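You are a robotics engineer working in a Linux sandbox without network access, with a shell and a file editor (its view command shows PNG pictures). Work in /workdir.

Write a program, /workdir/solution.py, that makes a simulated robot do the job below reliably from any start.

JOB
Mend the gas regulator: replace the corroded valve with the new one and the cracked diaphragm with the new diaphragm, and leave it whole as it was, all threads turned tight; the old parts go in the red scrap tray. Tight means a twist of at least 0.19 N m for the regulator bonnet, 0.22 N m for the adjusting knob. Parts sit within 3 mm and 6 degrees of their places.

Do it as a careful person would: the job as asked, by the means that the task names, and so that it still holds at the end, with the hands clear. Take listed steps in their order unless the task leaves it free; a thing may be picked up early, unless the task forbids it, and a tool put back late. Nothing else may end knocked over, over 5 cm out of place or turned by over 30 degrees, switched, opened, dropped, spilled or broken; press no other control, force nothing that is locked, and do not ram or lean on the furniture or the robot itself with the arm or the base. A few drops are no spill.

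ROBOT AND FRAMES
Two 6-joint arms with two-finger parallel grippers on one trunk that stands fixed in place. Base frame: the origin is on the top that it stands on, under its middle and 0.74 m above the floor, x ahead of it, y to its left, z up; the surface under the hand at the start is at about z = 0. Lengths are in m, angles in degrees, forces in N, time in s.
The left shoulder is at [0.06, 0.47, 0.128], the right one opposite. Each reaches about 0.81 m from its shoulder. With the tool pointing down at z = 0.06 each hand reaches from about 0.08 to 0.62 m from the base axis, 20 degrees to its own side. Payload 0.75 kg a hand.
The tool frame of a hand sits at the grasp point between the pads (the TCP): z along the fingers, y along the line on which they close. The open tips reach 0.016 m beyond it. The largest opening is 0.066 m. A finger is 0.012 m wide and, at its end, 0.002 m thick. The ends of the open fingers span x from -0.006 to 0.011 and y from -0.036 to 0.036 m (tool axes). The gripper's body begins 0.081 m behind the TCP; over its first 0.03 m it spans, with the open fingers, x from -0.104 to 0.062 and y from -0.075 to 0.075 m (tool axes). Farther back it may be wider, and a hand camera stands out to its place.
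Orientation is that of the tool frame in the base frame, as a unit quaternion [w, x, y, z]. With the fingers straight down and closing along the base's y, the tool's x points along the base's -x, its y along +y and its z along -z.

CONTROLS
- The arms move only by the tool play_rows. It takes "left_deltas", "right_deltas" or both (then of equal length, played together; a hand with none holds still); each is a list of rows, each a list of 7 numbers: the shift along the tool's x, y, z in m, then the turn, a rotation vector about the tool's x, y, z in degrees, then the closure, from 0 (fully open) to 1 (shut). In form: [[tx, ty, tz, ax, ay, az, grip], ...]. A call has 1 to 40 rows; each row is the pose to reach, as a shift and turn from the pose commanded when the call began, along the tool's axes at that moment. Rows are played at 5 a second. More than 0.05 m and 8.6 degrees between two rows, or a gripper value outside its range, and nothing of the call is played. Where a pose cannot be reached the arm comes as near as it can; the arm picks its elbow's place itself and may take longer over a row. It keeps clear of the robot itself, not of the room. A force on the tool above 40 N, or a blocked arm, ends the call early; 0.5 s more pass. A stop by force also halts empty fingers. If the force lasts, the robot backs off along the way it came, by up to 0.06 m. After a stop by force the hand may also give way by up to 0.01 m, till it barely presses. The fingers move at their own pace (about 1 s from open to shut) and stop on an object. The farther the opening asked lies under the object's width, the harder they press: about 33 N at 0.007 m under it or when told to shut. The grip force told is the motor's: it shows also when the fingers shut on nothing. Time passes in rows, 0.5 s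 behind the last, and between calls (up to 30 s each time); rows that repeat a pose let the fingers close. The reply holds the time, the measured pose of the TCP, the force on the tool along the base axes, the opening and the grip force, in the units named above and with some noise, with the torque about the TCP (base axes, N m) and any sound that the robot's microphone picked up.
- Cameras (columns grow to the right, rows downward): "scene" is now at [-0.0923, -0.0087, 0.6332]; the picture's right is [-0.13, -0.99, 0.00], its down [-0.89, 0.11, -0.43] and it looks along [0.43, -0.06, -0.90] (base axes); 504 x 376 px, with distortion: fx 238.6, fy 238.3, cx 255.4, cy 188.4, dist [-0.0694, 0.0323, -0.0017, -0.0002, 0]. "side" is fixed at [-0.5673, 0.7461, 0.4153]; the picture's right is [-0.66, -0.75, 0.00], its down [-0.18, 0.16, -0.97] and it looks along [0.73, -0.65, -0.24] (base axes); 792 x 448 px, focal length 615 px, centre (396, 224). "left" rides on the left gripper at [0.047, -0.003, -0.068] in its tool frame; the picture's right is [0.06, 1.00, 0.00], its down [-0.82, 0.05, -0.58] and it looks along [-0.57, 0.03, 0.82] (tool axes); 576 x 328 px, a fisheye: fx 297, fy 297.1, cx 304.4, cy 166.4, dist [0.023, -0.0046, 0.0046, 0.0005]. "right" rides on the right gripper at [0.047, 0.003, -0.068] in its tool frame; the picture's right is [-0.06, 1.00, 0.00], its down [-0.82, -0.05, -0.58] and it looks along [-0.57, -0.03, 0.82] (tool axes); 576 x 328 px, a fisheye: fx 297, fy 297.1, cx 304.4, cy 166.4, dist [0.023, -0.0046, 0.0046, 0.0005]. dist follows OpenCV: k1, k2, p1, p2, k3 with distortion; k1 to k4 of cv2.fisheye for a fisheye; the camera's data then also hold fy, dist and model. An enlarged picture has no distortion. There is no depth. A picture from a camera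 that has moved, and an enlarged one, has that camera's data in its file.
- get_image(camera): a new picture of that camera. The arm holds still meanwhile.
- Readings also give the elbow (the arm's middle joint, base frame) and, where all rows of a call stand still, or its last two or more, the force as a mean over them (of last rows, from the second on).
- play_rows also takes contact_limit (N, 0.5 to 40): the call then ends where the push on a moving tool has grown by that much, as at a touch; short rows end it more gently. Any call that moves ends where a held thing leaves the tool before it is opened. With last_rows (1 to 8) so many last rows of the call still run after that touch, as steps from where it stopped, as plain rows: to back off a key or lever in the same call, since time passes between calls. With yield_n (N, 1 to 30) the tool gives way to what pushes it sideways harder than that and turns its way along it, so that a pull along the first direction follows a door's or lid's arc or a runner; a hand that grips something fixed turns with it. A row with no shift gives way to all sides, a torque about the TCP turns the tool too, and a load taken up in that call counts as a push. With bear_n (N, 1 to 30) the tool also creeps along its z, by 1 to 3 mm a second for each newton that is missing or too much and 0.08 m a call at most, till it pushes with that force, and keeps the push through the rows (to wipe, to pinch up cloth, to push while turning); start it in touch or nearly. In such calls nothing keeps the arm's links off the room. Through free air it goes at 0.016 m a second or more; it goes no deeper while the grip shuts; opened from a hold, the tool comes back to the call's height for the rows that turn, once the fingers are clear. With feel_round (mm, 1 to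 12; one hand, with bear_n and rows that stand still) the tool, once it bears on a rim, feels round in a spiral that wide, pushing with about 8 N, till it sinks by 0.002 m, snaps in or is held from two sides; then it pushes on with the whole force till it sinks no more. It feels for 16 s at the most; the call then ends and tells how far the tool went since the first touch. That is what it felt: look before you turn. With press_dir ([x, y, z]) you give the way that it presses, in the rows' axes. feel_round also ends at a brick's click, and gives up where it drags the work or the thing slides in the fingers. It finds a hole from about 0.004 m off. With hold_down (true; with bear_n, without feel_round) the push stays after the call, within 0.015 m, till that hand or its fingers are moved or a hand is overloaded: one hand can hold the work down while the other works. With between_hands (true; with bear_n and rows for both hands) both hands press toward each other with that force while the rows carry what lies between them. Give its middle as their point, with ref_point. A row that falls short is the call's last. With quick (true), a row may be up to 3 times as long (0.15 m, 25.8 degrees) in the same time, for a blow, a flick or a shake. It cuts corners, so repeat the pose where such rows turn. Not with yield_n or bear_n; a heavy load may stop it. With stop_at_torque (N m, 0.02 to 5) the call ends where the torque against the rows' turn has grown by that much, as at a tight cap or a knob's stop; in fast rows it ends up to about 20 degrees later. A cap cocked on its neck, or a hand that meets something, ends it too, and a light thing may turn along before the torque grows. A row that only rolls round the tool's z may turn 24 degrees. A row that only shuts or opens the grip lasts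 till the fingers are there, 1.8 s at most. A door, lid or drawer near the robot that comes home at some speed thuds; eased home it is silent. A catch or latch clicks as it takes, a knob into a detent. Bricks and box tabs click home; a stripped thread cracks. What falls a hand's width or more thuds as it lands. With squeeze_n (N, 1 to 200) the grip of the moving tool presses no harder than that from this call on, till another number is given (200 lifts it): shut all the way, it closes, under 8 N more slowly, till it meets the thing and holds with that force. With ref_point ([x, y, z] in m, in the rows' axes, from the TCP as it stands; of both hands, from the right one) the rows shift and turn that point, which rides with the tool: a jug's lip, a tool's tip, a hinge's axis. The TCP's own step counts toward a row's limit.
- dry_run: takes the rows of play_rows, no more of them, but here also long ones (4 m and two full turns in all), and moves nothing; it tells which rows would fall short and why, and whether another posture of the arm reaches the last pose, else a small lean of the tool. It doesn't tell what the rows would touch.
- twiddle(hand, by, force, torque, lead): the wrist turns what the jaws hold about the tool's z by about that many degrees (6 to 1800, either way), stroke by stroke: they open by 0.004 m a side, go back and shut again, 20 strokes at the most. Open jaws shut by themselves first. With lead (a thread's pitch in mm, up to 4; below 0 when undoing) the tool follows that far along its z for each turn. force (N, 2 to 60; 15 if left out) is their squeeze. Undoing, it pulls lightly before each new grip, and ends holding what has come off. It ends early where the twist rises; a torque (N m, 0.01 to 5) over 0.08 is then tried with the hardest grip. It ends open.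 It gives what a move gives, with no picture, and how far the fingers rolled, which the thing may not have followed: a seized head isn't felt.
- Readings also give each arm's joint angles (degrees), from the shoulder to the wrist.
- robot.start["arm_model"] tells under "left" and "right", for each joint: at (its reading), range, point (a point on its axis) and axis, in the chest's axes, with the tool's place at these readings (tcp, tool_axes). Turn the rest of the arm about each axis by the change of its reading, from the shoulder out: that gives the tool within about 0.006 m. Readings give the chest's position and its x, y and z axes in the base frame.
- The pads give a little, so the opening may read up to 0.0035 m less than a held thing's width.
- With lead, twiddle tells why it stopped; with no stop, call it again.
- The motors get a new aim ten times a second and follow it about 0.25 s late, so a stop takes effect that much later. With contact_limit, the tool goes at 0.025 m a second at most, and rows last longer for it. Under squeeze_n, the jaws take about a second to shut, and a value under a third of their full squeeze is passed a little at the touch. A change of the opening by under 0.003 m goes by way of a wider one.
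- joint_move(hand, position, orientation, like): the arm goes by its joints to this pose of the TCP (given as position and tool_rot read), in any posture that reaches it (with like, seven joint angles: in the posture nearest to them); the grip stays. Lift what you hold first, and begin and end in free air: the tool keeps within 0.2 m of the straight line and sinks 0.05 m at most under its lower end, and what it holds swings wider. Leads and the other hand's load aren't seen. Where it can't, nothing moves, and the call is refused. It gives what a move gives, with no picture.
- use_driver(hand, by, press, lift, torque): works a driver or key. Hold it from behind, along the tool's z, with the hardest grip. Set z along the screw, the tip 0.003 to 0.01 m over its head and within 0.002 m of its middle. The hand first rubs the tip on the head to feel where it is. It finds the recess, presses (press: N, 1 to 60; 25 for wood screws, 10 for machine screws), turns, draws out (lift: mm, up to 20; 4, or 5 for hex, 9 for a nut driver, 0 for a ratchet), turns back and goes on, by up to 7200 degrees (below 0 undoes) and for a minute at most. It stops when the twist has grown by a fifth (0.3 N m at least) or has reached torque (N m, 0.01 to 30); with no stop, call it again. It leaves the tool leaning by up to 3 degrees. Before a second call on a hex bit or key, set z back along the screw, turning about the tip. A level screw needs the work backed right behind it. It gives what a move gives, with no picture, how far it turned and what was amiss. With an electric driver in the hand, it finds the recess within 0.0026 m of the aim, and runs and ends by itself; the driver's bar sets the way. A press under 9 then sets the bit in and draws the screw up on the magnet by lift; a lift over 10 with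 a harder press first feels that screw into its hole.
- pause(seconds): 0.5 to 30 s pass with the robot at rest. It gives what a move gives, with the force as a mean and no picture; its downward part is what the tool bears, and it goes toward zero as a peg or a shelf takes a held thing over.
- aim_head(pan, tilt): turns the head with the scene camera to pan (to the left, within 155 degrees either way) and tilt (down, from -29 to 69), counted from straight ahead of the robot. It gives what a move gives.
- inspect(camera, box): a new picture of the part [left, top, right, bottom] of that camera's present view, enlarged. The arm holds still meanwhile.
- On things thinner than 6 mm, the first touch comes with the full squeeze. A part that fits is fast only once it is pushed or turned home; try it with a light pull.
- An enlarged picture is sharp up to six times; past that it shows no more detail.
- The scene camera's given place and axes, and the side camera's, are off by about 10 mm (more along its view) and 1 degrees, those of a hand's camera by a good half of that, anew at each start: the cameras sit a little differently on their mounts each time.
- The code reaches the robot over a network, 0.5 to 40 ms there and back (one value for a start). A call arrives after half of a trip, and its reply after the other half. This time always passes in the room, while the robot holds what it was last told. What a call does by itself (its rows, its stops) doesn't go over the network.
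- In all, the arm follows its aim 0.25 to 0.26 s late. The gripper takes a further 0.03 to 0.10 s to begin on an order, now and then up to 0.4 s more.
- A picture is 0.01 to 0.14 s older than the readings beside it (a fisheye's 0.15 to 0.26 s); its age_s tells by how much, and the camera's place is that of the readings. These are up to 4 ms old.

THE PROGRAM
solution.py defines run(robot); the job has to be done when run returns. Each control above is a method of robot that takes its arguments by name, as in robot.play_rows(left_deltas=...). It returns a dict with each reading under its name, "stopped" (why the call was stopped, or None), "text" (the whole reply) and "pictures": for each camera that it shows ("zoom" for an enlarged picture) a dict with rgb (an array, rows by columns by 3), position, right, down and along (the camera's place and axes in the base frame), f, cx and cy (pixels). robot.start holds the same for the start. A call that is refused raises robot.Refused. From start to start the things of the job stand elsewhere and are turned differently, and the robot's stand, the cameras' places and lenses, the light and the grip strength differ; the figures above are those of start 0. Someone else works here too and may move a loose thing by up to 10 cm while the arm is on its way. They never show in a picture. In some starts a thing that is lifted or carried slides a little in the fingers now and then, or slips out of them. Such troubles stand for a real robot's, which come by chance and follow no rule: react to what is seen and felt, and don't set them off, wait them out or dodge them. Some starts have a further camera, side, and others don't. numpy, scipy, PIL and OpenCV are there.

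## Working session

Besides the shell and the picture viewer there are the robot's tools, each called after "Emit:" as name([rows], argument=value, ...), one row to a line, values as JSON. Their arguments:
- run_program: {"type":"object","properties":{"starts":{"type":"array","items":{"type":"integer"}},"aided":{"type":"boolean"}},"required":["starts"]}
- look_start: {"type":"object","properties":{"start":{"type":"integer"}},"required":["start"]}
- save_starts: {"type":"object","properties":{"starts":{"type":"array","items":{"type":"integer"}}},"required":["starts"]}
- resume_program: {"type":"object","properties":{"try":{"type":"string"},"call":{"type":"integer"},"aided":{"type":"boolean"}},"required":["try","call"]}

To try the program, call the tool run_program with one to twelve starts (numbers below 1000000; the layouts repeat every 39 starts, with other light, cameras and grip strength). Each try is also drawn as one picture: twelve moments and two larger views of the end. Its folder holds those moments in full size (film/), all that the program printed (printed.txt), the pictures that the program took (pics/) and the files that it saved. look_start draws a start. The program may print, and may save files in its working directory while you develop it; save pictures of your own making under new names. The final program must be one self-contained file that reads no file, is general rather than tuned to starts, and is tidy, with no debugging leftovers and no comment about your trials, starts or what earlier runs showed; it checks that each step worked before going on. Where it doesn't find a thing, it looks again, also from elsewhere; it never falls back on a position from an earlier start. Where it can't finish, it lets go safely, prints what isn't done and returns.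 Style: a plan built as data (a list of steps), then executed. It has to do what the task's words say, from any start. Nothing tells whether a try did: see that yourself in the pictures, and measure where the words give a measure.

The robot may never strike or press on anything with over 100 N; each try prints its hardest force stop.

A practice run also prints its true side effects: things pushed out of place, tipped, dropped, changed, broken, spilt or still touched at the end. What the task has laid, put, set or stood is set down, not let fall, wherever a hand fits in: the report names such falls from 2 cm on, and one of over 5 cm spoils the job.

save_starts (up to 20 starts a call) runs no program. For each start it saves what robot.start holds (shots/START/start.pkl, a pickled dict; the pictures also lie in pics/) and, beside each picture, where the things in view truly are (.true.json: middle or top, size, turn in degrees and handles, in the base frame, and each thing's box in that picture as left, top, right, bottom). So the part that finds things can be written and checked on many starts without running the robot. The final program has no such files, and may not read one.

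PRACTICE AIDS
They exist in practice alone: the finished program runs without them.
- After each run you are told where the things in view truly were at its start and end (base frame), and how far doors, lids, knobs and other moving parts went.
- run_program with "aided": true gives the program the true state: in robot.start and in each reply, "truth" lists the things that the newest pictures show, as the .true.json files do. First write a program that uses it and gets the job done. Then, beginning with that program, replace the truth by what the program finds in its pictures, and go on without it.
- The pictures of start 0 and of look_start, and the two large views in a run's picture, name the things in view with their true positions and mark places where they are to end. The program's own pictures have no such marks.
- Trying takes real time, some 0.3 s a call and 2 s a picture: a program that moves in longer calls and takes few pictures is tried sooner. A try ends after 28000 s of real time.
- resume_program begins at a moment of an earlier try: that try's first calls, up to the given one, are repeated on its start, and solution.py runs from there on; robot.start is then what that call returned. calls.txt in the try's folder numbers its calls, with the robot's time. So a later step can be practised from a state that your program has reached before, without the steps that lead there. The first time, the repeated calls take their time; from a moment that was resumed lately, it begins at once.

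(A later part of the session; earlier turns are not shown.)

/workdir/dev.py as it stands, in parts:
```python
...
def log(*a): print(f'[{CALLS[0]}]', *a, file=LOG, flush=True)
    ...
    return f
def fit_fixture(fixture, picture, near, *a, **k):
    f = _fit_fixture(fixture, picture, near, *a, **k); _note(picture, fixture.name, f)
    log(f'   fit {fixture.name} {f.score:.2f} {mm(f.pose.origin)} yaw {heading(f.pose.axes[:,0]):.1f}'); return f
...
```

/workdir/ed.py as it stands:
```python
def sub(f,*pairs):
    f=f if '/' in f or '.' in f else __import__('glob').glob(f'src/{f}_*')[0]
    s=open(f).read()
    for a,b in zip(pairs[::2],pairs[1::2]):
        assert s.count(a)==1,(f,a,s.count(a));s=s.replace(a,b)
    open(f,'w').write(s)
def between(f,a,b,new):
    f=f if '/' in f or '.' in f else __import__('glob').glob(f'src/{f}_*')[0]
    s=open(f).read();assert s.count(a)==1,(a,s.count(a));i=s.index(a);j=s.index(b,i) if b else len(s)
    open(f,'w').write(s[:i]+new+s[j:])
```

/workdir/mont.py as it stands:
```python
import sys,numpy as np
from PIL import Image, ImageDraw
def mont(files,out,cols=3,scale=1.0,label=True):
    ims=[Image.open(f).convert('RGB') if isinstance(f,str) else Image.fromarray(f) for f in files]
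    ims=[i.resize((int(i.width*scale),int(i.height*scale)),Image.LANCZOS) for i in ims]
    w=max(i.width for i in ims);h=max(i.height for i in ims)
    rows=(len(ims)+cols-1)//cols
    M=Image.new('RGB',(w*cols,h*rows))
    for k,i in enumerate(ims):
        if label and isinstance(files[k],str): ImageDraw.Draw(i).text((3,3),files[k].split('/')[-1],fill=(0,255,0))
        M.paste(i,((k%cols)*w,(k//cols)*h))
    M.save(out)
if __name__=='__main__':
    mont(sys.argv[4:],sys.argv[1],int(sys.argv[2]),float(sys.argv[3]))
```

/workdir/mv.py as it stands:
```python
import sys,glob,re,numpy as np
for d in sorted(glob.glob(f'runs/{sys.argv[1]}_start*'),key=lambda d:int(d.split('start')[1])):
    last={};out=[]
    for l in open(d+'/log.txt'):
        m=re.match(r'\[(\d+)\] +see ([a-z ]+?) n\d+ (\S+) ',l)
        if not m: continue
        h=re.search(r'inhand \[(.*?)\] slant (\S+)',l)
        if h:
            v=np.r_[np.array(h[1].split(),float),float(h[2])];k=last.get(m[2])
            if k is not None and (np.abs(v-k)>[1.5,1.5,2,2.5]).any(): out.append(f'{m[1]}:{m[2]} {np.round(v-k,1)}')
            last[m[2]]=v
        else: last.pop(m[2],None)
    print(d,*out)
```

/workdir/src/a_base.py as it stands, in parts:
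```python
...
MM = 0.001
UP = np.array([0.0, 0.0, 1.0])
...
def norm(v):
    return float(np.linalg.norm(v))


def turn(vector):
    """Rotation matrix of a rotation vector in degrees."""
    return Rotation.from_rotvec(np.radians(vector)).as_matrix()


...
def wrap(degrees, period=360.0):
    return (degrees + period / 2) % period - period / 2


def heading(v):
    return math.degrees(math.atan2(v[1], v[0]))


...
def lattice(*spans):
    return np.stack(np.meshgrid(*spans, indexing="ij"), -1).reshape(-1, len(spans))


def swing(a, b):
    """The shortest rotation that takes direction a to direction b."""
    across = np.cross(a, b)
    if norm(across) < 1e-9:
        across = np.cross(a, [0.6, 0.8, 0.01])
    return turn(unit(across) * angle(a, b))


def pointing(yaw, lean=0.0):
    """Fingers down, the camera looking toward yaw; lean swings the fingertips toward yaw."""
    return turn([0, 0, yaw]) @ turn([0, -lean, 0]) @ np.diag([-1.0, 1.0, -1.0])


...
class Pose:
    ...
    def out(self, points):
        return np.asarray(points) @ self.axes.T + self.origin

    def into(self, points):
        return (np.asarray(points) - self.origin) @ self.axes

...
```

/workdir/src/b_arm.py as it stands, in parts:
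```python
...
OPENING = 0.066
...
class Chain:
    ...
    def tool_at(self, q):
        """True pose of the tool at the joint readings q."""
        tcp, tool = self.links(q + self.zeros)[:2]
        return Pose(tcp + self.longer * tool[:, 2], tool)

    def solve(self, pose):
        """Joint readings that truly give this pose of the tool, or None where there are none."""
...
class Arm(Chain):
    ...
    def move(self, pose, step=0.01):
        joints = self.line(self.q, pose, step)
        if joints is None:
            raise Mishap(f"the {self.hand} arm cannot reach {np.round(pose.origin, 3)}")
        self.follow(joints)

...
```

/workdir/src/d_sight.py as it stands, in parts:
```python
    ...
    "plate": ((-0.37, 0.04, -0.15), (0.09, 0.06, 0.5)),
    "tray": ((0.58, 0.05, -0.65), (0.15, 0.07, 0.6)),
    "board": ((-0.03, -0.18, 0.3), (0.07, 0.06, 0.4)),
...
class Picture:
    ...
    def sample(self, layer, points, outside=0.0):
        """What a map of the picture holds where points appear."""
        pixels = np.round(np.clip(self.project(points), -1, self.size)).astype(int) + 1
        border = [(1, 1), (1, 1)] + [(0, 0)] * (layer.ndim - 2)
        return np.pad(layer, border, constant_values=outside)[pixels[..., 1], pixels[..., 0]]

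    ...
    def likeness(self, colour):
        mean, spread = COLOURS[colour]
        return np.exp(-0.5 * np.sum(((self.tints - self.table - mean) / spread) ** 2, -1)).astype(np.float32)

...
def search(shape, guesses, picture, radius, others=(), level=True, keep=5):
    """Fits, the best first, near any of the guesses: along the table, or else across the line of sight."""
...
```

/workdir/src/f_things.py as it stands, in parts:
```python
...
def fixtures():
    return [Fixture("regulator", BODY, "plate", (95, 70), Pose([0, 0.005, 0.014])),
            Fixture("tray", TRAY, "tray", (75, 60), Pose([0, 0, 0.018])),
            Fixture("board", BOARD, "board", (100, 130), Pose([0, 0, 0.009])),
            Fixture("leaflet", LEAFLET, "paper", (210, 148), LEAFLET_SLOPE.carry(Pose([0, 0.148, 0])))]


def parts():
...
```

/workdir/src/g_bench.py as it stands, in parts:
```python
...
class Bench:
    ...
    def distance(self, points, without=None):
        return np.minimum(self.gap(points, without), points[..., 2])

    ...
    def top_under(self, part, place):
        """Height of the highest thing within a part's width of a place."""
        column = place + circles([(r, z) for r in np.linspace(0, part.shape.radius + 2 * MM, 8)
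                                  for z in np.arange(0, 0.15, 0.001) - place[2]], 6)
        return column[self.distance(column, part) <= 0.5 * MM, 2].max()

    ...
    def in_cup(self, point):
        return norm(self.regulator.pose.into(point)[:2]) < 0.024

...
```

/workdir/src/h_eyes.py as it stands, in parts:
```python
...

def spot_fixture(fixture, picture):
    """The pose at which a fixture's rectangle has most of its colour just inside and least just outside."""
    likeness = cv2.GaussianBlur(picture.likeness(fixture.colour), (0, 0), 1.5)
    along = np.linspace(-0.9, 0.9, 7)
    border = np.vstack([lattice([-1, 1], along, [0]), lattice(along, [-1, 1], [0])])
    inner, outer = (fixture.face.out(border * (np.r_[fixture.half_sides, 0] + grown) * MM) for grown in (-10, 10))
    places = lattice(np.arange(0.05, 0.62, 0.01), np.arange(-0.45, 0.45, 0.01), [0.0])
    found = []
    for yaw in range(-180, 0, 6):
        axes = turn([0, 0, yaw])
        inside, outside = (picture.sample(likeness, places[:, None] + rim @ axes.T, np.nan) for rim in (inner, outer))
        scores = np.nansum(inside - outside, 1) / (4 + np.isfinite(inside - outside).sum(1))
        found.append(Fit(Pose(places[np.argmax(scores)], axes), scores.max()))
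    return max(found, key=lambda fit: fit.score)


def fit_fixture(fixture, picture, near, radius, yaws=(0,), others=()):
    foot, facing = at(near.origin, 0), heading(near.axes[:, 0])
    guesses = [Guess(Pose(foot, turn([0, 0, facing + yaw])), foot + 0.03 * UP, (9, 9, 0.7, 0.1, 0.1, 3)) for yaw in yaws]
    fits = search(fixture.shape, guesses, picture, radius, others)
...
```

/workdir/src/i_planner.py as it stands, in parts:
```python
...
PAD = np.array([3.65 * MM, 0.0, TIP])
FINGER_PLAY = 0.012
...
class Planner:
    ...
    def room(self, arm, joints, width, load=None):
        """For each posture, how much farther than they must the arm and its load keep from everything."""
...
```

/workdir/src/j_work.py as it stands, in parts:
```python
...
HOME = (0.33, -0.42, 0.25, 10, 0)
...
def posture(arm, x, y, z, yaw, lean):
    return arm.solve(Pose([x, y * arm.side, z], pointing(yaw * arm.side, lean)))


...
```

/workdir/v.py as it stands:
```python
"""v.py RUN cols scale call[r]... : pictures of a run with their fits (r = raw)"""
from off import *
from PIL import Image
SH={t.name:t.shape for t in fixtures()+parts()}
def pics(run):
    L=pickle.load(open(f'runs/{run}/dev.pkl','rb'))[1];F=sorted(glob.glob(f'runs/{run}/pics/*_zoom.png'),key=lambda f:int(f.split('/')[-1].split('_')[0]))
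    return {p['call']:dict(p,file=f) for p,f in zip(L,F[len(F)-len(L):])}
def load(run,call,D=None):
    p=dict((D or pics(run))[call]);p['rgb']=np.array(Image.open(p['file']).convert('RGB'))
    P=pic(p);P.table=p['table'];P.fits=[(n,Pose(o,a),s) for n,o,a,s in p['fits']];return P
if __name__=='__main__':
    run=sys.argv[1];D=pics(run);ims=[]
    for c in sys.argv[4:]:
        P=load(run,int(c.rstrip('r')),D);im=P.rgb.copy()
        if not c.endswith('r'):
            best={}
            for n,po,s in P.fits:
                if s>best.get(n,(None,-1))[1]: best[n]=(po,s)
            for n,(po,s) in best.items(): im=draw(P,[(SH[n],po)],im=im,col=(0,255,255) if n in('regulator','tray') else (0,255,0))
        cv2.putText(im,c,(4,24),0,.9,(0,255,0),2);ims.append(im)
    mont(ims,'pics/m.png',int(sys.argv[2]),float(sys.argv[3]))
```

```bash
cd /workdir && ./lg 023_start15 625 853 150 | grep "see\|MISH\|grasp" | tail -32; ./lg 023_start15 468 609 150 | grep "see\|MISH\|grasp\|creep"
```

```text
[732]   grasp button right [ 321.9 -183.4   18. ] yaw 50 lean 5 rise 22 cpu 0.9
[734]    see button n1 0.48 [ 320.1 -185.4   14.9] tilt 179.4@179  TRUE [0.323, -0.186, 0.008] t180
[745]    see button n1 0.36 [ 320.3 -184.4   37.9] tilt 179.8@-132 inhand [ 2.4 -0.   3.7] slant 175.0 TRUE [0.323, -0.185, 0.031] t180
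[745]    see button n44 0.36 [ 320.3 -184.4   37.9] tilt 179.8@-132 inhand [ 2.4 -0.   3.7] slant 175.0 TRUE [0.323, -0.185, 0.031] t180
[747]    see button n1 0.37 [212.   10.9  50.8] tilt 175.2@-126 inhand [ 2.4 -0.2  3.7] slant 175.0 TRUE [0.216, 0.011, 0.043] t176
[747]    see button n44 0.37 [212.   10.9  50.8] tilt 175.2@-126 inhand [ 2.4 -0.2  3.7] slant 175.0 TRUE [0.216, 0.011, 0.043] t176
[756]    see button n1 0.54 [215.5   9.   15. ] tilt 179.3@-168  TRUE [0.219, 0.01, 0.008] t180
[756]   grasp button right [217.4  10.7  18. ] yaw 42 lean 4 rise 22 cpu 1.4
[758]    see button n1 0.45 [215.2   9.2  14.9] tilt 179.5@176  TRUE [0.219, 0.01, 0.008] t180
[775]    see button n1 0.36 [216.6   9.2  41.9] tilt 179.3@-97 inhand [ 3.2 -0.1  2. ] slant 174.5 TRUE [0.221, 0.01, 0.034] t180
[775]    see button n44 0.36 [216.6   9.2  41.9] tilt 179.3@-97 inhand [ 3.2 -0.1  2. ] slant 174.5 TRUE [0.221, 0.01, 0.034] t180
[777]    see button n1 0.39 [214.3  12.6  53.3] tilt 175.6@-115 inhand [3.1 0.1 2.2] slant 174.8 TRUE [0.218, 0.012, 0.046] t176
[777]    see button n44 0.39 [214.3  12.6  53.4] tilt 175.6@-115 inhand [3.1 0.1 2.1] slant 174.8 TRUE [0.218, 0.012, 0.046] t176
[786]    see button n1 0.53 [215.    9.3  15.1] tilt 179.4@-163  TRUE [0.219, 0.009, 0.008] t180
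[786]   grasp button right [217.3  13.5  17.5] yaw 62 lean 5 rise 22 cpu 1.4
[788]    see button n1 0.51 [215.1   8.9  14.8] tilt 179.1@177  TRUE [0.219, 0.009, 0.008] t180
[802]    see button n1 0.36 [215.5   9.4  37.6] tilt 179.0@106 inhand [ 4.3 -0.1  3.2] slant 173.8 TRUE [0.22, 0.01, 0.03] t179
[802]    see button n44 0.38 [215.2   9.   37.2] tilt 176.0@71 inhand [ 4.8 -0.   3.7] slant 170.6 TRUE [0.22, 0.01, 0.03] t179
[804]    see button n1 0.44 [ 323.9 -267.9   57.1] tilt 122.6@-91 inhand [4.6 0.1 3.5] slant 172.9 TRUE [0.326, -0.274, 0.054] t123
[813]    see button n1 0.07 [ 323.7 -262.8   20.6] tilt 120.5@-95  TRUE [0.321, -0.293, 0.008] t180
[813]    see button n34 0.10 [ 322.4 -288.3    2. ] tilt 9.0@91  TRUE [0.321, -0.293, 0.008] t180
[813]   MISHAP the button is not where it was
[818]    see button n34 0.39 [ 318.3 -292.4   -4.9] tilt 0.5@24  TRUE [0.321, -0.293, 0.008] t180
[820]    see button n34 0.46 [ 318.3 -292.5   -4.6] tilt 0.2@116  TRUE [0.321, -0.293, 0.008] t180
[820]   grasp button right [ 319.  -292.8   20.3] yaw -19 lean 10 rise 19 cpu 1.1
[823]    see button n1 0.47 [ 318.3 -292.6   -4.5] tilt 0.1@64  TRUE [0.321, -0.293, 0.008] t180
[833]    see button n1 0.34 [ 318.3 -291.7   15.5] tilt 0.6@-55 inhand [ 3.8  0.1 24. ] slant 9.9 TRUE [0.321, -0.292, 0.028] t180
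[833]    see button n44 0.34 [ 318.3 -291.7   15.5] tilt 0.6@-55 inhand [ 3.8  0.1 24. ] slant 9.9 TRUE [0.321, -0.292, 0.028] t180
[835]    see button n1 0.45 [395.5 -23.9 113.9] tilt 0.1@141 inhand [ 4.1 -0.2 23.8] slant 10.1 TRUE [0.399, -0.025, 0.126] t180
[850]    see button n1 0.49 [400.9 -27.7 101.5] tilt 0.5@-53 inhand [ 4.  -0.1 24. ] slant 10.2 TRUE [0.405, -0.029, 0.114] t179
[853]    see button n1 0.48 [400.8 -27.9 102. ] tilt 0.3@60  TRUE [0.405, -0.029, 0.114] t180
[853]   grasp bonnet right [272.4 -82.6  65.4] yaw 57 lean 20 rise 53 cpu 1.1
[468]    see ring n1 0.61 [399.5 -28.   67.9] tilt 0.2@-74  TRUE [0.403, -0.029, 0.075] t0
[468]   grasp spring right [ 245.  -184.2   41.1] yaw 52 lean 10 rise 25 cpu 1.1
[471]    see spring n1 0.52 [ 244.7 -185.    -1.2] tilt 0.8@43  TRUE [0.247, -0.185, 0.019] t0
[475]     creep True miss [-0.6  0.6  0.5]
[481]     creep True miss [0.2 0.9 2. ]
[482]    see spring n1 0.44 [ 245.3 -182.4   28.5] tilt 1.3@-125 inhand [ 7.   0.2 38.7] slant 9.5 TRUE [0.248, -0.182, 0.047] t1
[484]    see spring n1 0.44 [396.5 -24.2  95.9] tilt 0.3@12 inhand [ 7.1  0.2 39.1] slant 10.0 TRUE [0.4, -0.025, 0.115] t0
[494]     creep True miss [ 0.  -0.4  0.5]
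[495]    see spring n1 0.43 [402.1 -25.2  66.5] tilt 4.2@-122 inhand [ 4.1  1.1 41.6] slant 6.4 TRUE [0.404, -0.03, 0.088] t1
[502]     creep True miss [-0.3  0.2 -0.8]
[502]   MISHAP the spring does not go into its seat
[505]    see spring n1 0.38 [401.5 -26.5  91.2] tilt 0.9@96 inhand [ 3.5  1.  42.6] slant 7.3 TRUE [0.406, -0.03, 0.113] t4
[505]    see spring n44 0.45 [402.2 -30.1  92.1] tilt 4.9@100 inhand [ 6.9  0.2 41.3] slant 11.2 TRUE [0.406, -0.03, 0.113] t4
[507]    see spring n1 0.45 [401.  -29.9  85.9] tilt 1.0@75 inhand [ 7.1  0.2 41.3] slant 11.5 TRUE [0.405, -0.031, 0.107] t1
[513]     creep True miss [ 0.1 -0.3  0.6]
[514]    see spring n1 0.39 [400.7 -29.1  69. ] tilt 0.5@-171 inhand [ 7.7  0.1 40.8] slant 11.8 TRUE [0.404, -0.03, 0.09] t2
[514]    see spring n44 0.46 [399.7 -22.4  59.9] tilt 20.5@-88 inhand [ 3.1  1.2 51.1] slant 8.7 TRUE [0.404, -0.03, 0.09] t2
[525]     creep True miss [-0.6  0.   0.1]
[525]   MISHAP the spring does not go into its seat
[529]    see spring n1 0.38 [401.7 -27.7  99.6] tilt 14.6@-168 inhand [ 6.6  0.2 40.1] slant 6.4 TRUE [0.4, -0.03, 0.119] t18
[529]    see spring n44 0.42 [403.7 -26.9  90.6] tilt 16.1@-163 inhand [ 7.4  0.1 49.3] slant 7.6 TRUE [0.4, -0.03, 0.119] t18
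[529]   MISHAP the right arm cannot reach [ 0.4  -0.03  0.14]
[533]    see spring n1 0.36 [398.5 -27.8 104.5] tilt 8.6@-2 inhand [ 7.9  0.4 40.4] slant 16.1 TRUE [0.404, -0.029, 0.125] t2
[533]    see spring n44 0.38 [398.5 -27.9 104.2] tilt 9.8@2 inhand [ 8.   0.2 40.7] slant 17.3 TRUE [0.404, -0.029, 0.125] t2
[541]     creep True miss [ 0.2  0.2 -1.5]
[542]    see spring n1 0.45 [402.1 -27.8  85.7] tilt 6.6@178 inhand [ 7.1 -0.1 41.3] slant 11.6 TRUE [0.402, -0.029, 0.107] t9
[544]    see spring n1 0.41 [402.  -28.6  92.5] tilt 1.0@-135 inhand [ 7.   0.  41.1] slant 11.3 TRUE [0.404, -0.03, 0.113] t3
[550]     creep True miss [-0.2 -0.2  0.4]
[551]    see spring n1 0.40 [403.4 -26.9  67.5] tilt 4.8@-152 inhand [ 3.5  1.4 42.5] slant 6.8 TRUE [0.403, -0.029, 0.089] t1
[551]    see spring n44 0.40 [388.  -28.4  67. ] tilt 28.0@2 inhand [18.8  0.  40.1] slant 38.9 TRUE [0.403, -0.029, 0.089] t1
[558]     creep True miss [ 0.3  0.6 -0.1]
[558]   MISHAP the spring does not go into its seat
[562]    see spring n1 0.31 [206.4 -11.1  36.2] tilt 18.5@146 inhand [ 8.6 -0.5 41.2] slant 20.5 TRUE [0.202, -0.006, 0.055] t29
[562]    see spring n44 0.45 [211.3 -12.8  34.4] tilt 28.0@152 inhand [ 5.8  0.4 45.7] slant 10.9 TRUE [0.202, -0.006, 0.055] t29
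[564]    see spring n1 0.44 [200.5  -5.5  25.5] tilt 1.4@109 inhand [ 6.2  0.2 43.8] slant 10.5 TRUE [0.202, -0.004, 0.049] t2
[568]     creep True miss [ 0.6 -1.2 -1. ]
[571]    see spring n1 0.50 [199.   -5.3  -0.4] tilt 0.5@-47  TRUE [0.203, -0.005, 0.019] t0
[571]   grasp spring right [203.4 -10.2  39.7] yaw -47 lean 10 rise 25 cpu 1.2
[573]    see spring n1 0.55 [198.5  -5.3  -1.3] tilt 0.4@-32  TRUE [0.203, -0.005, 0.019] t0
[578]     creep True miss [ 1.   0.7 -0.2]
[586]     creep True miss [-0.  -0.3  0.6]
[587]    see spring n1 0.52 [199.7  -4.9  25.3] tilt 0.0@32 inhand [-1.7 -0.  39.7] slant 10.5 TRUE [0.204, -0.005, 0.045] t0
[589]    see spring n1 0.48 [400.  -26.5  99.1] tilt 0.6@-110 inhand [-1.7 -0.1 39.7] slant 10.5 TRUE [0.404, -0.028, 0.119] t1
[605]     creep True miss [-0.2 -0.3 -0.2]
[606]    see spring n1 0.49 [400.  -27.1  66.2] tilt 2.1@-94 inhand [-1.  -0.  41.2] slant 8.5 TRUE [0.404, -0.029, 0.087] t0
[609]    see spring n1 0.55 [399.7 -27.2  67.1] tilt 2.4@-86  TRUE [0.403, -0.03, 0.088] t0
[609]   grasp button right [ 318.7 -206.8   23.2] yaw -97 lean 10 rise 19 cpu 1.0
```

```bash
cd /workdir
cat off.py; cat t13.py; python3 mv.py 023 | tail -30
```

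```text
"""offline helpers"""
import glob,pickle,sys,time
for _f in sorted(glob.glob('src/*.py')): exec(compile(open(_f).read(),_f,'exec'))
from mont import mont
np.set_printoptions(suppress=True,linewidth=170,precision=2)
def shots(d): return pickle.load(open((f'runs/{d}' if d.endswith('/') else glob.glob(f'runs/{d}*')[0])+'/shots.pkl','rb'))
def pic(p):
    P=Picture(p,Pose(p['C'],p['R']),[(Fingers(p['width']),Pose(*p['tool']))] if 'width' in p else []);P.raw=p;return P
def draw(P,items,others=(),k=1,im=None,col=(0,255,0)):
    im=cv2.resize(P.rgb,None,fx=k,fy=k,interpolation=cv2.INTER_CUBIC) if im is None else im
    for sh,po in items:
        pts,_=P.outline(sh,po,others)
        for u in (P.project(po.out(pts))+.5)*k-.5: cv2.circle(im,tuple(int(x) for x in np.round(u*16)),14,col,-1,cv2.LINE_AA,4)
    return im
"""offline planner check on the true layouts"""
from t9 import *
def bench_of(s):
    t=T(s);B=Bench()
    for f,n in zip(B.fixtures,('regulator bonnet','red scrap tray','service board','regulator leaflet')):
        c=at(t[n]['centre'],0)
        if f.name=='leaflet': c=c-.096*toward(t[n]['yaw']+90)
        f.pose=Pose(c,turn([0,0,t[n]['yaw']]))
    for p in B.parts.values():
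        if p.name.startswith('new'):
            v=t[p.name];ax=turn([0,0,v['yaw']])@turn([0,90 if v['tilt']>45 else 0,0]);p.pose=Pose(v['centre']-ax@p.shape.middle,ax)
        else: p.pose=B.seat(p)
    return B
class Fake(Chain):
    width=OPENING
    tool=property(lambda s:s.tool_at(s.q))
def check(s,B):
    arms=[Fake('right'),Fake('left')];PL=Planner(B,arms);o=[]
    for a in arms: a.q=posture(a,*HOME)
    a,po,sp=PL.stroke(.109,.0554);o.append(f"stroke {a.hand[0]}{sp}/{180-po.tilt:.0f}")
    a,run=PL.stroke(.138,.048);o.append(f'{5*len(run)}/{180-run[0].tilt:.0f}')
    for t,st,*ar in PLAN:
        if st is not Mechanic.bring: continue
        part=B.parts[ar[0]];goal=ar[1];txt=part.name[:9]+':'
        for k in range(4):
            a,pose,rise=PL.grasp(part,goal);w=part.pinch[1]
            a.width=w+FINGER_PLAY;q=a.solve(pose.shifted(rise*UP));PL.route(a,q,None);a.q=q;a.width=w
            L=Load(a,part,pose.relate(part.pose),w);part.pose=None;g=goal
            c,way=PL.set_down(L,g)
            if g!='table' and c>DETOUR_COST: g='table';c,way=PL.set_down(L,g,goal)
            q=a.solve(way[0].shifted(way[1]*UP));PL.route(a,q,L);a.q=q
            part.pose=way[0].carry(L.pose)
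            if part.pose.tilt<45: part.pose=Pose(way[2])
            txt+=f'{a.hand[0]}{L.slant:.0f}>{g[:2]}{c:.1f}'+(f'{np.round(way[2][:2]*100).astype(int)}' if g=='table' else '')+(f't{way[4]:.0f}' if way[4] else '')
            if g==goal: break
        o.append(txt)
    print(s,*o)
if __name__=='__main__':
  for s in map(int,sys.argv[1:]):
    t0=time.time()
    try: check(s,bench_of(s))
    except Exception as e:
        import traceback;print(s,'ERR',traceback.format_exc()[-400:])
    print('   cpu %.0f'%(time.time()-t0))
runs/023_start0
runs/023_start6
runs/023_start7
runs/023_start8
runs/023_start11
runs/023_start12
runs/023_start13
runs/023_start14
runs/023_start15 495:spring [-3.   0.9  2.5 -3.6] 505:spring [ 3.4 -0.8 -1.3  3.9] 514:spring [-4.6  1.1 10.3 -3.1] 529:spring [  3.5  -1.  -11.   -2.3] 529:spring [ 0.8 -0.1  9.2  1.2] 533:spring [ 0.5  0.3 -8.9  8.5] 542:spring [-0.9 -0.3  0.6 -5.7] 551:spring [-3.5  1.4  1.4 -4.5] 551:spring [15.3 -1.4 -2.4 32.1] 562:spring [-10.2  -0.5   1.1 -18.4] 562:spring [-2.8  0.9  4.5 -9.6] 802:button [ 0.5  0.1  0.5 -3.2]
runs/023_start16
runs/023_start17
runs/023_start18
```

```bash
cd /workdir && python3 v.py 023_start15 4 0.68 471 482r 495 514 471r 606r 551r 609r; python3 - <<'E'
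import glob,re,collections,numpy as np
S=collections.defaultdict(list)
for f in glob.glob('/workdir/runs/02[13]_start*/log.txt'):
    for l in open(f):
        m=re.search(r'see (.*?) n1 (\d\.\d\d)',l)
        if m: S[m[1],'inhand' in l].append(float(m[2]))
for k in sorted(S): print(k,len(S[k]),np.percentile(S[k],[0,5,25,50,90]).round(2))
E
```

```text
('bonnet', False) 192 [0.15 0.5  0.54 0.56 0.61]
('bonnet', True) 109 [0.39 0.46 0.52 0.55 0.61]
('button', False) 109 [0.07 0.43 0.51 0.62 0.69]
('button', True) 116 [0.33 0.35 0.45 0.58 0.66]
('corroded valve', False) 38 [0.46 0.47 0.5  0.52 0.58]
('corroded valve', True) 37 [0.44 0.44 0.5  0.52 0.57]
('cracked diaphragm', False) 44 [0.41 0.43 0.54 0.62 0.68]
('cracked diaphragm', True) 39 [0.49 0.51 0.56 0.6  0.65]
('new diaphragm', False) 38 [0.34 0.54 0.63 0.67 0.73]
('new diaphragm', True) 57 [0.5  0.55 0.58 0.62 0.67]
('new valve', False) 44 [0.   0.44 0.62 0.66 0.72]
('new valve', True) 59 [0.48 0.56 0.6  0.63 0.68]
('ring', False) 79 [0.56 0.6  0.67 0.71 0.76]
('ring', True) 95 [0.57 0.62 0.68 0.7  0.74]
('spring', False) 84 [0.06 0.45 0.51 0.55 0.58]
('spring', True) 104 [0.31 0.4  0.48 0.52 0.58]
```

View /workdir/pics/m.png

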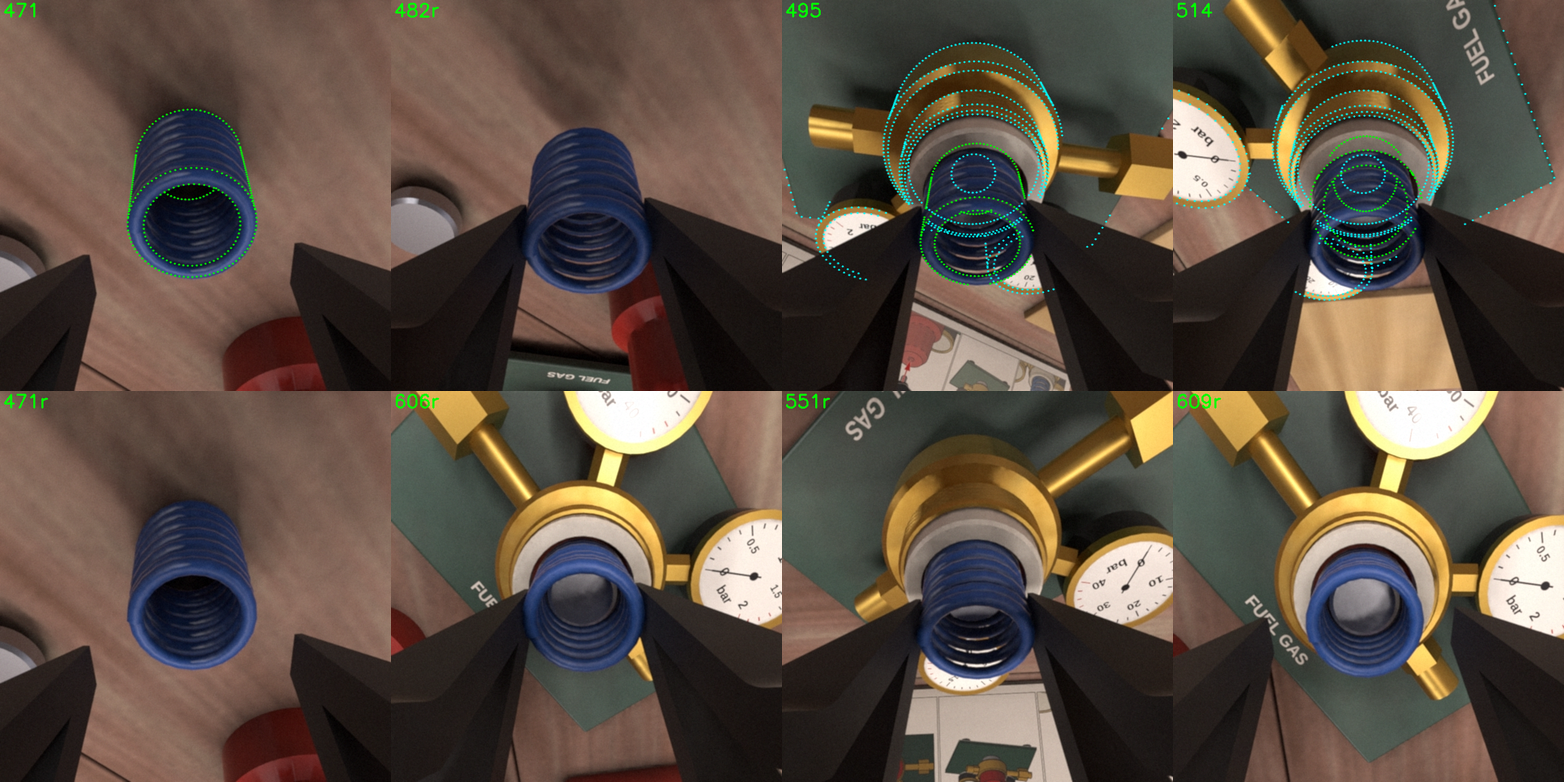

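```bash
cd /workdir && cat > rp.py <<'E'
"""offline replay helpers: bench state at a call"""
from v import *
from functools import lru_cache
@lru_cache(None)
def data(run): return pickle.load(open(f'runs/{run}/dev.pkl','rb'))[0],pics(run)
def bench_at(run,call):
    S,D=data(run);k=max(k for k in S if S[k]['call']<call);B=Bench();T={t.name:t for t in (*B.fixtures,*B.parts.values())}
    for n,t in T.items(): p=S[k]['poses'][n];t.pose=p and Pose(*p)
    for c in sorted(D):
        if S[k]['call']<c<=call:
            for n,o,a,s in D[c]['fits']:
                if n=='regulator' and s>.36: B.move(B.regulator,Pose(o,a))
    return B,k
class Fake(Chain):
    width=OPENING
    tool=property(lambda s:s.tool_at(s.q))
def fakes():
    arms=[Fake('right'),Fake('left')]
    for a in arms: a.q=posture(a,*HOME)
    return arms
def best_fit(run,call,name):
    F=[(s,Pose(o,a)) for n,o,a,s in data(run)[1][call]['fits'] if n==name];return max(F,key=lambda f:f[0])[1]
E
cat > t23.py <<'E'
from rp import *
for run,call,name in (('023_start8',580,'button'),('023_start12',516,'button'),('023_start14',452,'spring'),('023_start16',367,'new valve')):
    B,k=bench_at(run,call);part=B.parts[name];part.pose=best_fit(run,call,name);arms=fakes();PL=Planner(B,arms)
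    point,width,depth=part.pinch;axes=swing(UP,part.pose.axis)
    print(run,name,'pinch',point*1000,width,depth,'in reg frame',B.regulator.pose.into(point)*1000,'axis',B.regulator.pose.axes.T@part.pose.axis,'top',B.top_under(part,part.centre))
    R=[]
    for arm in arms:
      for slant in range(-175,180,5):
        for yaw in heading(part.pose.axis)+np.arange(0,360,15):
            tool=axes@pointing(yaw,slant)
            if tool[2,2]<-.57 and abs(tool[2,1])<.2:
                pose=Pose(point-tool@(PAD-depth*UP),tool);q=arm.solve(pose)
                if q is not None: R.append((round(PL.room(arm,[q],width+FINGER_PLAY)[0]*1000,1),round(PL.room(arm,[q],width+.006)[0]*1000,1),arm.hand[0],slant,round(180-pose.tilt)))
    print(len(R),sorted(R,reverse=True)[:6])
E
python3 t23.py
```

```text
023_start8 button pinch [398.58 -43.47   5.91] 0.032 0.0032 in reg frame [-53.87  92.74   5.37] axis [-0.    0.02 -1.  ] top 0.05600000000000001
535 [(np.float64(1.2), np.float64(1.2), 'r', 175, 4), (np.float64(1.0), np.float64(-1.1), 'r', -175, 6), (np.float64(0.8), np.float64(0.8), 'r', -170, 9), (np.float64(0.4), np.float64(0.4), 'r', -165, 14), (np.float64(0.3), np.float64(-2.0), 'r', -175, 4), (np.float64(0.1), np.float64(0.1), 'r', -160, 19)]
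023_start12 button pinch [131.26   0.41   4.07] 0.032 0.0032 in reg frame [   6.57 -109.32    4.83] axis [-0.01  0.   -1.  ] top 0.0
893 [(np.float64(-0.7), np.float64(-0.7), 'r', 175, 5), (np.float64(-0.7), np.float64(-0.7), 'r', -175, 5), (np.float64(-0.7), np.float64(-0.7), 'l', 175, 5), (np.float64(-0.7), np.float64(-0.7), 'l', -175, 5), (np.float64(-0.8), np.float64(-0.8), 'r', 175, 5), (np.float64(-0.8), np.float64(-0.8), 'r', 175, 5)]
023_start14 spring pinch [ 331.55 -132.21   30.63] 0.032 0.0032 in reg frame [82.79 36.92 30.31] axis [-0.7  -0.71  0.02] top 0.014000000000000002
58 [(np.float64(-6.6), np.float64(-4.7), 'r', -135, 46), (np.float64(-7.0), np.float64(-5.0), 'r', 140, 51), (np.float64(-7.4), np.float64(-5.4), 'r', -130, 41), (np.float64(-7.8), np.float64(-5.9), 'r', 135, 46), (np.float64(-8.0), np.float64(-6.3), 'r', -125, 36), (np.float64(-8.6), np.float64(-7.2), 'r', 130, 41)]
023_start16 new valve pinch [265.52 -21.1    6.71] 0.014 0.0014 in reg frame [-1.9  99.91  7.3 ] axis [ 0.99 -0.13  0.  ] top 0.0
53 [(np.float64(-3.0), np.float64(-2.7), 'r', -80, 10), (np.float64(-3.0), np.float64(-2.7), 'l', -80, 10), (np.float64(-4.3), np.float64(-4.4), 'r', -85, 5), (np.float64(-4.3), np.float64(-4.4), 'l', -85, 5), (np.float64(-4.6), np.float64(-4.7), 'l', 140, 50), (np.float64(-5.6), np.float64(-3.6), 'l', 90, 0)]
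```

```bash
cd /workdir && cat > t24.py <<'E'
"""support gap of resting fits; tray spotting"""
from rp import *
import collections
G=collections.defaultdict(list)
for d in sorted(glob.glob('runs/02[13]_start*')):
    run=d[5:];S,D=data(run);inhand=set()
    for l in open(d+'/log.txt'):
        if 'inhand' in l: inhand.add(int(l[1:l.index(']')]))
    for c,p in D.items():
        for name in {f[0] for f in p['fits']}-{'regulator','tray','board','leaflet'}:
            if c in inhand: continue
            pose=best_fit(run,c,name);B,k=bench_at(run,c);part=B.parts[name]
            tr=[t for t in p['truth'] or [] if t['name'].endswith(name.split()[-1]) and (' ' not in name or t['name']==name)]
            if not tr or norm(pose.out(part.shape.middle)[:2]-tr[0]['centre'][:2])>.012 or abs(pose.tilt-tr[0]['tilt'])>15 and name!='spring': continue
            gap=B.distance(pose.out(part.shape.rims),part).min()
            G[name,'cup' if B.in_cup(pose.origin) else 'out'].append(gap*1000)
for k in sorted(G): print(k,len(G[k]),np.percentile(G[k],[0,5,50,95,100]).round(1))
E
python3 t24.py
cat > t25.py <<'E'
from rp import *
ims=[]
for run,c in (('023_start8',73),('023_start14',76),('023_start6',175)):
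    D=data(run)[1];c=min((k for k in D if D[k]['hand']=='scene' and D[k]['f']<400),key=lambda k:abs(k-c));P=load(run,c,D);f=fixtures()[1]
    L=P.likeness('tray');ims+=[P.rgb,np.repeat((L*255).astype(np.uint8)[...,None],3,2)];s=spot_fixture(f,P);print(run,c,s.score,s.pose.origin,heading(s.pose.axes[:,0]))
mont(ims,'pics/m.png',2,.8)
E
python3 t25.py
```

```text
('bonnet', 'cup') 154 [-2.3 -0.3  0.   0.2  0.2]
('bonnet', 'out') 40 [-1.8 -1.4 -0.5  0.8  0.9]
('button', 'cup') 43 [-0.2  0.1  0.7  1.   1. ]
('button', 'out') 67 [-1.4 -1.1 -0.2  0.8  1. ]
('corroded valve', 'cup') 20 [-2.  -1.5 -0.6 -0.1  0.3]
('corroded valve', 'out') 34 [-1.5 -1.1 -0.1  1.4  1.4]
('cracked diaphragm', 'cup') 23 [-1.2 -0.7 -0.5  0.1  0.2]
('cracked diaphragm', 'out') 35 [-1.9 -1.3 -0.3  0.7  0.9]
('new diaphragm', 'cup') 20 [-0.8 -0.7 -0.3 -0.1  0.1]
('new diaphragm', 'out') 43 [-2.2 -1.7 -0.4  1.4  1.5]
('new valve', 'cup') 18 [-0.7 -0.7 -0.4 -0.   0.3]
('new valve', 'out') 52 [-1.6 -1.1 -0.3  1.2  2. ]
('ring', 'cup') 38 [-1.4 -1.2 -0.5  0.2  0.3]
('ring', 'out') 44 [-1.2 -1.1  0.   1.1  1.2]
('spring', 'cup') 69 [-6.6 -3.  -0.3  0.5  1.7]
('spring', 'out') 44 [-1.4 -1.2 -0.1  0.8  1.3]
023_start8 73 0.31744813919067383 [ 0.38 -0.31  0.  ] -168.0
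023_start14 76 0.30865970253944397 [ 0.45 -0.26  0.  ] -156.0
023_start6 175 0.4075012505054474 [ 0.42 -0.27  0.  ] -180.0
```

View /workdir/pics/m.png

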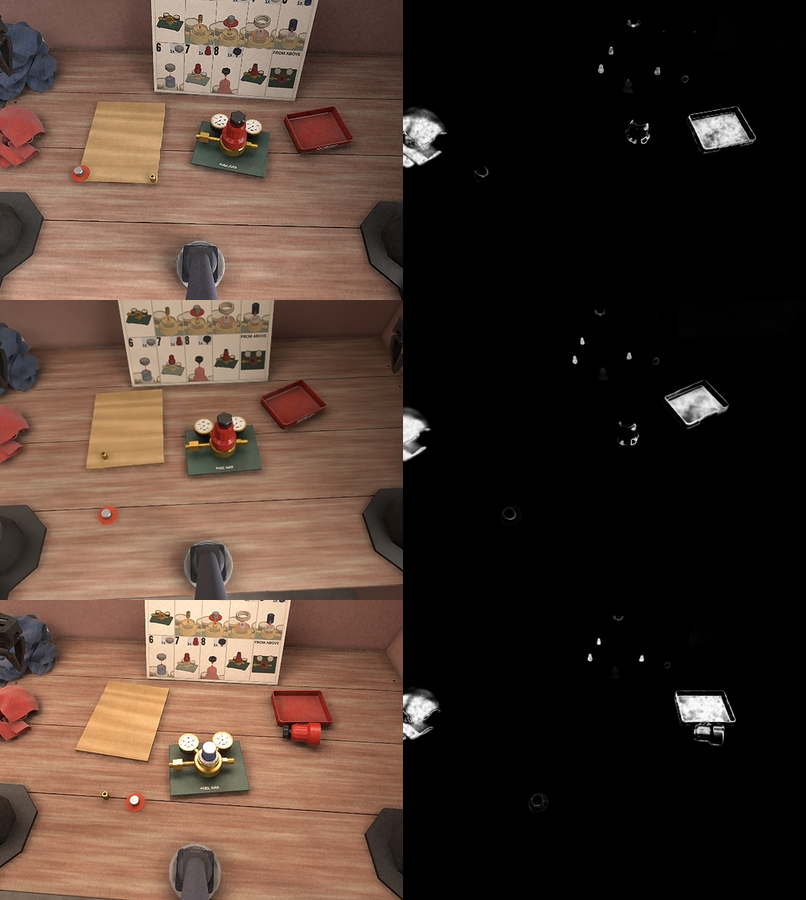

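```bash
cd /workdir && cat ed.py && python3 - <<'E'
from ed import *
sub('d','"tray": ((0.58, 0.05, -0.65), (0.15, 0.07, 0.6)),','"tray": ((0.68, 0.04, -0.8), (0.25, 0.1, 0.8)),')
between('h','def spot_fixture','def fit_fixture','''def spot_fixture(fixture, picture):
    """The best few poses at which a fixture's rectangle has much of its colour just inside and little just outside."""
    likeness = cv2.GaussianBlur(picture.likeness(fixture.colour), (0, 0), 1.5)
    along = np.linspace(-0.9, 0.9, 7)
    border = np.vstack([lattice([-1, 1], along, [0]), lattice(along, [-1, 1], [0])])
    inner, outer = (fixture.face.out(border * (np.r_[fixture.half_sides, 0] + grown) * MM) for grown in (-10, 10))
    places = lattice(np.arange(0.05, 0.62, 0.01), np.arange(-0.48, 0.45, 0.01), [0.0])
    yaws, scores = np.arange(-180, 0, 6), []
    for yaw in yaws:
        inside, outside = (picture.sample(likeness, places[:, None] + rim @ turn([0, 0, yaw]).T, np.nan) for rim in (inner, outer))
        scores.append(np.nansum(inside - outside, 1) / (4 + np.isfinite(inside - outside).sum(1)))
    scores = np.array(scores)
    for _ in range(5):
        k, n = np.unravel_index(scores.argmax(), scores.shape)
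        yield Pose(places[n], turn([0, 0, yaws[k]]))
        scores[np.ix_(np.abs(wrap(yaws - yaws[k], 180)) < 25, np.linalg.norm(places - places[n], axis=1) < 0.06)] = -1


''')
E
cat > t25.py <<'E'
from rp import *
import collections
from multiprocessing import Pool
def one(d):
    run=d[5:];S,D=data(run);out=[]
    cs=[k for k in D if D[k]['hand']=='scene' and D[k]['f']<400 and k>50]
    for c in cs[:3]+cs[3::6]:
        P=load(run,c,D);B,_=bench_at(run,max(c,S[1]['call']+1))
        for f in B.fixtures:
            C=list(spot_fixture(f,P));e=[(norm((p.origin-f.pose.origin)[:2])*1000,abs(wrap(heading(p.axes[:,0])-heading(f.pose.axes[:,0]),180))) for p in C]
            ok=[i for i,(a,b) in enumerate(e) if a<25 and b<9];out.append((f.name,ok[0] if ok else -1,*e[ok[0] if ok else 0],run,c))
    return out
R=sum(Pool(6).map(one,sorted(glob.glob('runs/02[13]_start*'))),[])
for n in ('regulator','tray','board','leaflet'):
    r=[x for x in R if x[0]==n];print(n,collections.Counter(x[1] for x in r),np.percentile([x[2:4] for x in r],[50,90,100],0).T.round(1).tolist(),[x[2:] for x in r if x[1]][:4])
E
nproc; python3 t25.py
```

```text
def sub(f,*pairs):
    f=f if '/' in f or '.' in f else __import__('glob').glob(f'src/{f}_*')[0]
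    s=open(f).read()
    for a,b in zip(pairs[::2],pairs[1::2]):
        assert s.count(a)==1,(f,a,s.count(a));s=s.replace(a,b)
    open(f,'w').write(s)
def between(f,a,b,new):
    f=f if '/' in f or '.' in f else __import__('glob').glob(f'src/{f}_*')[0]
    s=open(f).read();assert s.count(a)==1,(a,s.count(a));i=s.index(a);j=s.index(b,i) if b else len(s)
    open(f,'w').write(s[:i]+new+s[j:])
2
regulator Counter({0: 90}) [[4.5, 7.2, 9.0], [2.0, 2.8, 3.7]] []
tray Counter({0: 85, 1: 5}) [[6.2, 15.5, 23.5], [1.4, 4.2, 5.0]] [(15.542376592767228, 4.067589194704851, '023_start6', 261), (15.542376592767228, 4.067589194704851, '023_start6', 279), (15.542376592767228, 4.067589194704851, '023_start6', 297), (15.542376592767228, 4.067589194704851, '023_start6', 315)]
board Counter({0: 90}) [[4.1, 6.3, 6.8], [1.3, 2.6, 3.2]] []
leaflet Counter({0: 90}) [[5.8, 8.3, 10.5], [1.3, 3.0, 3.5]] []
```

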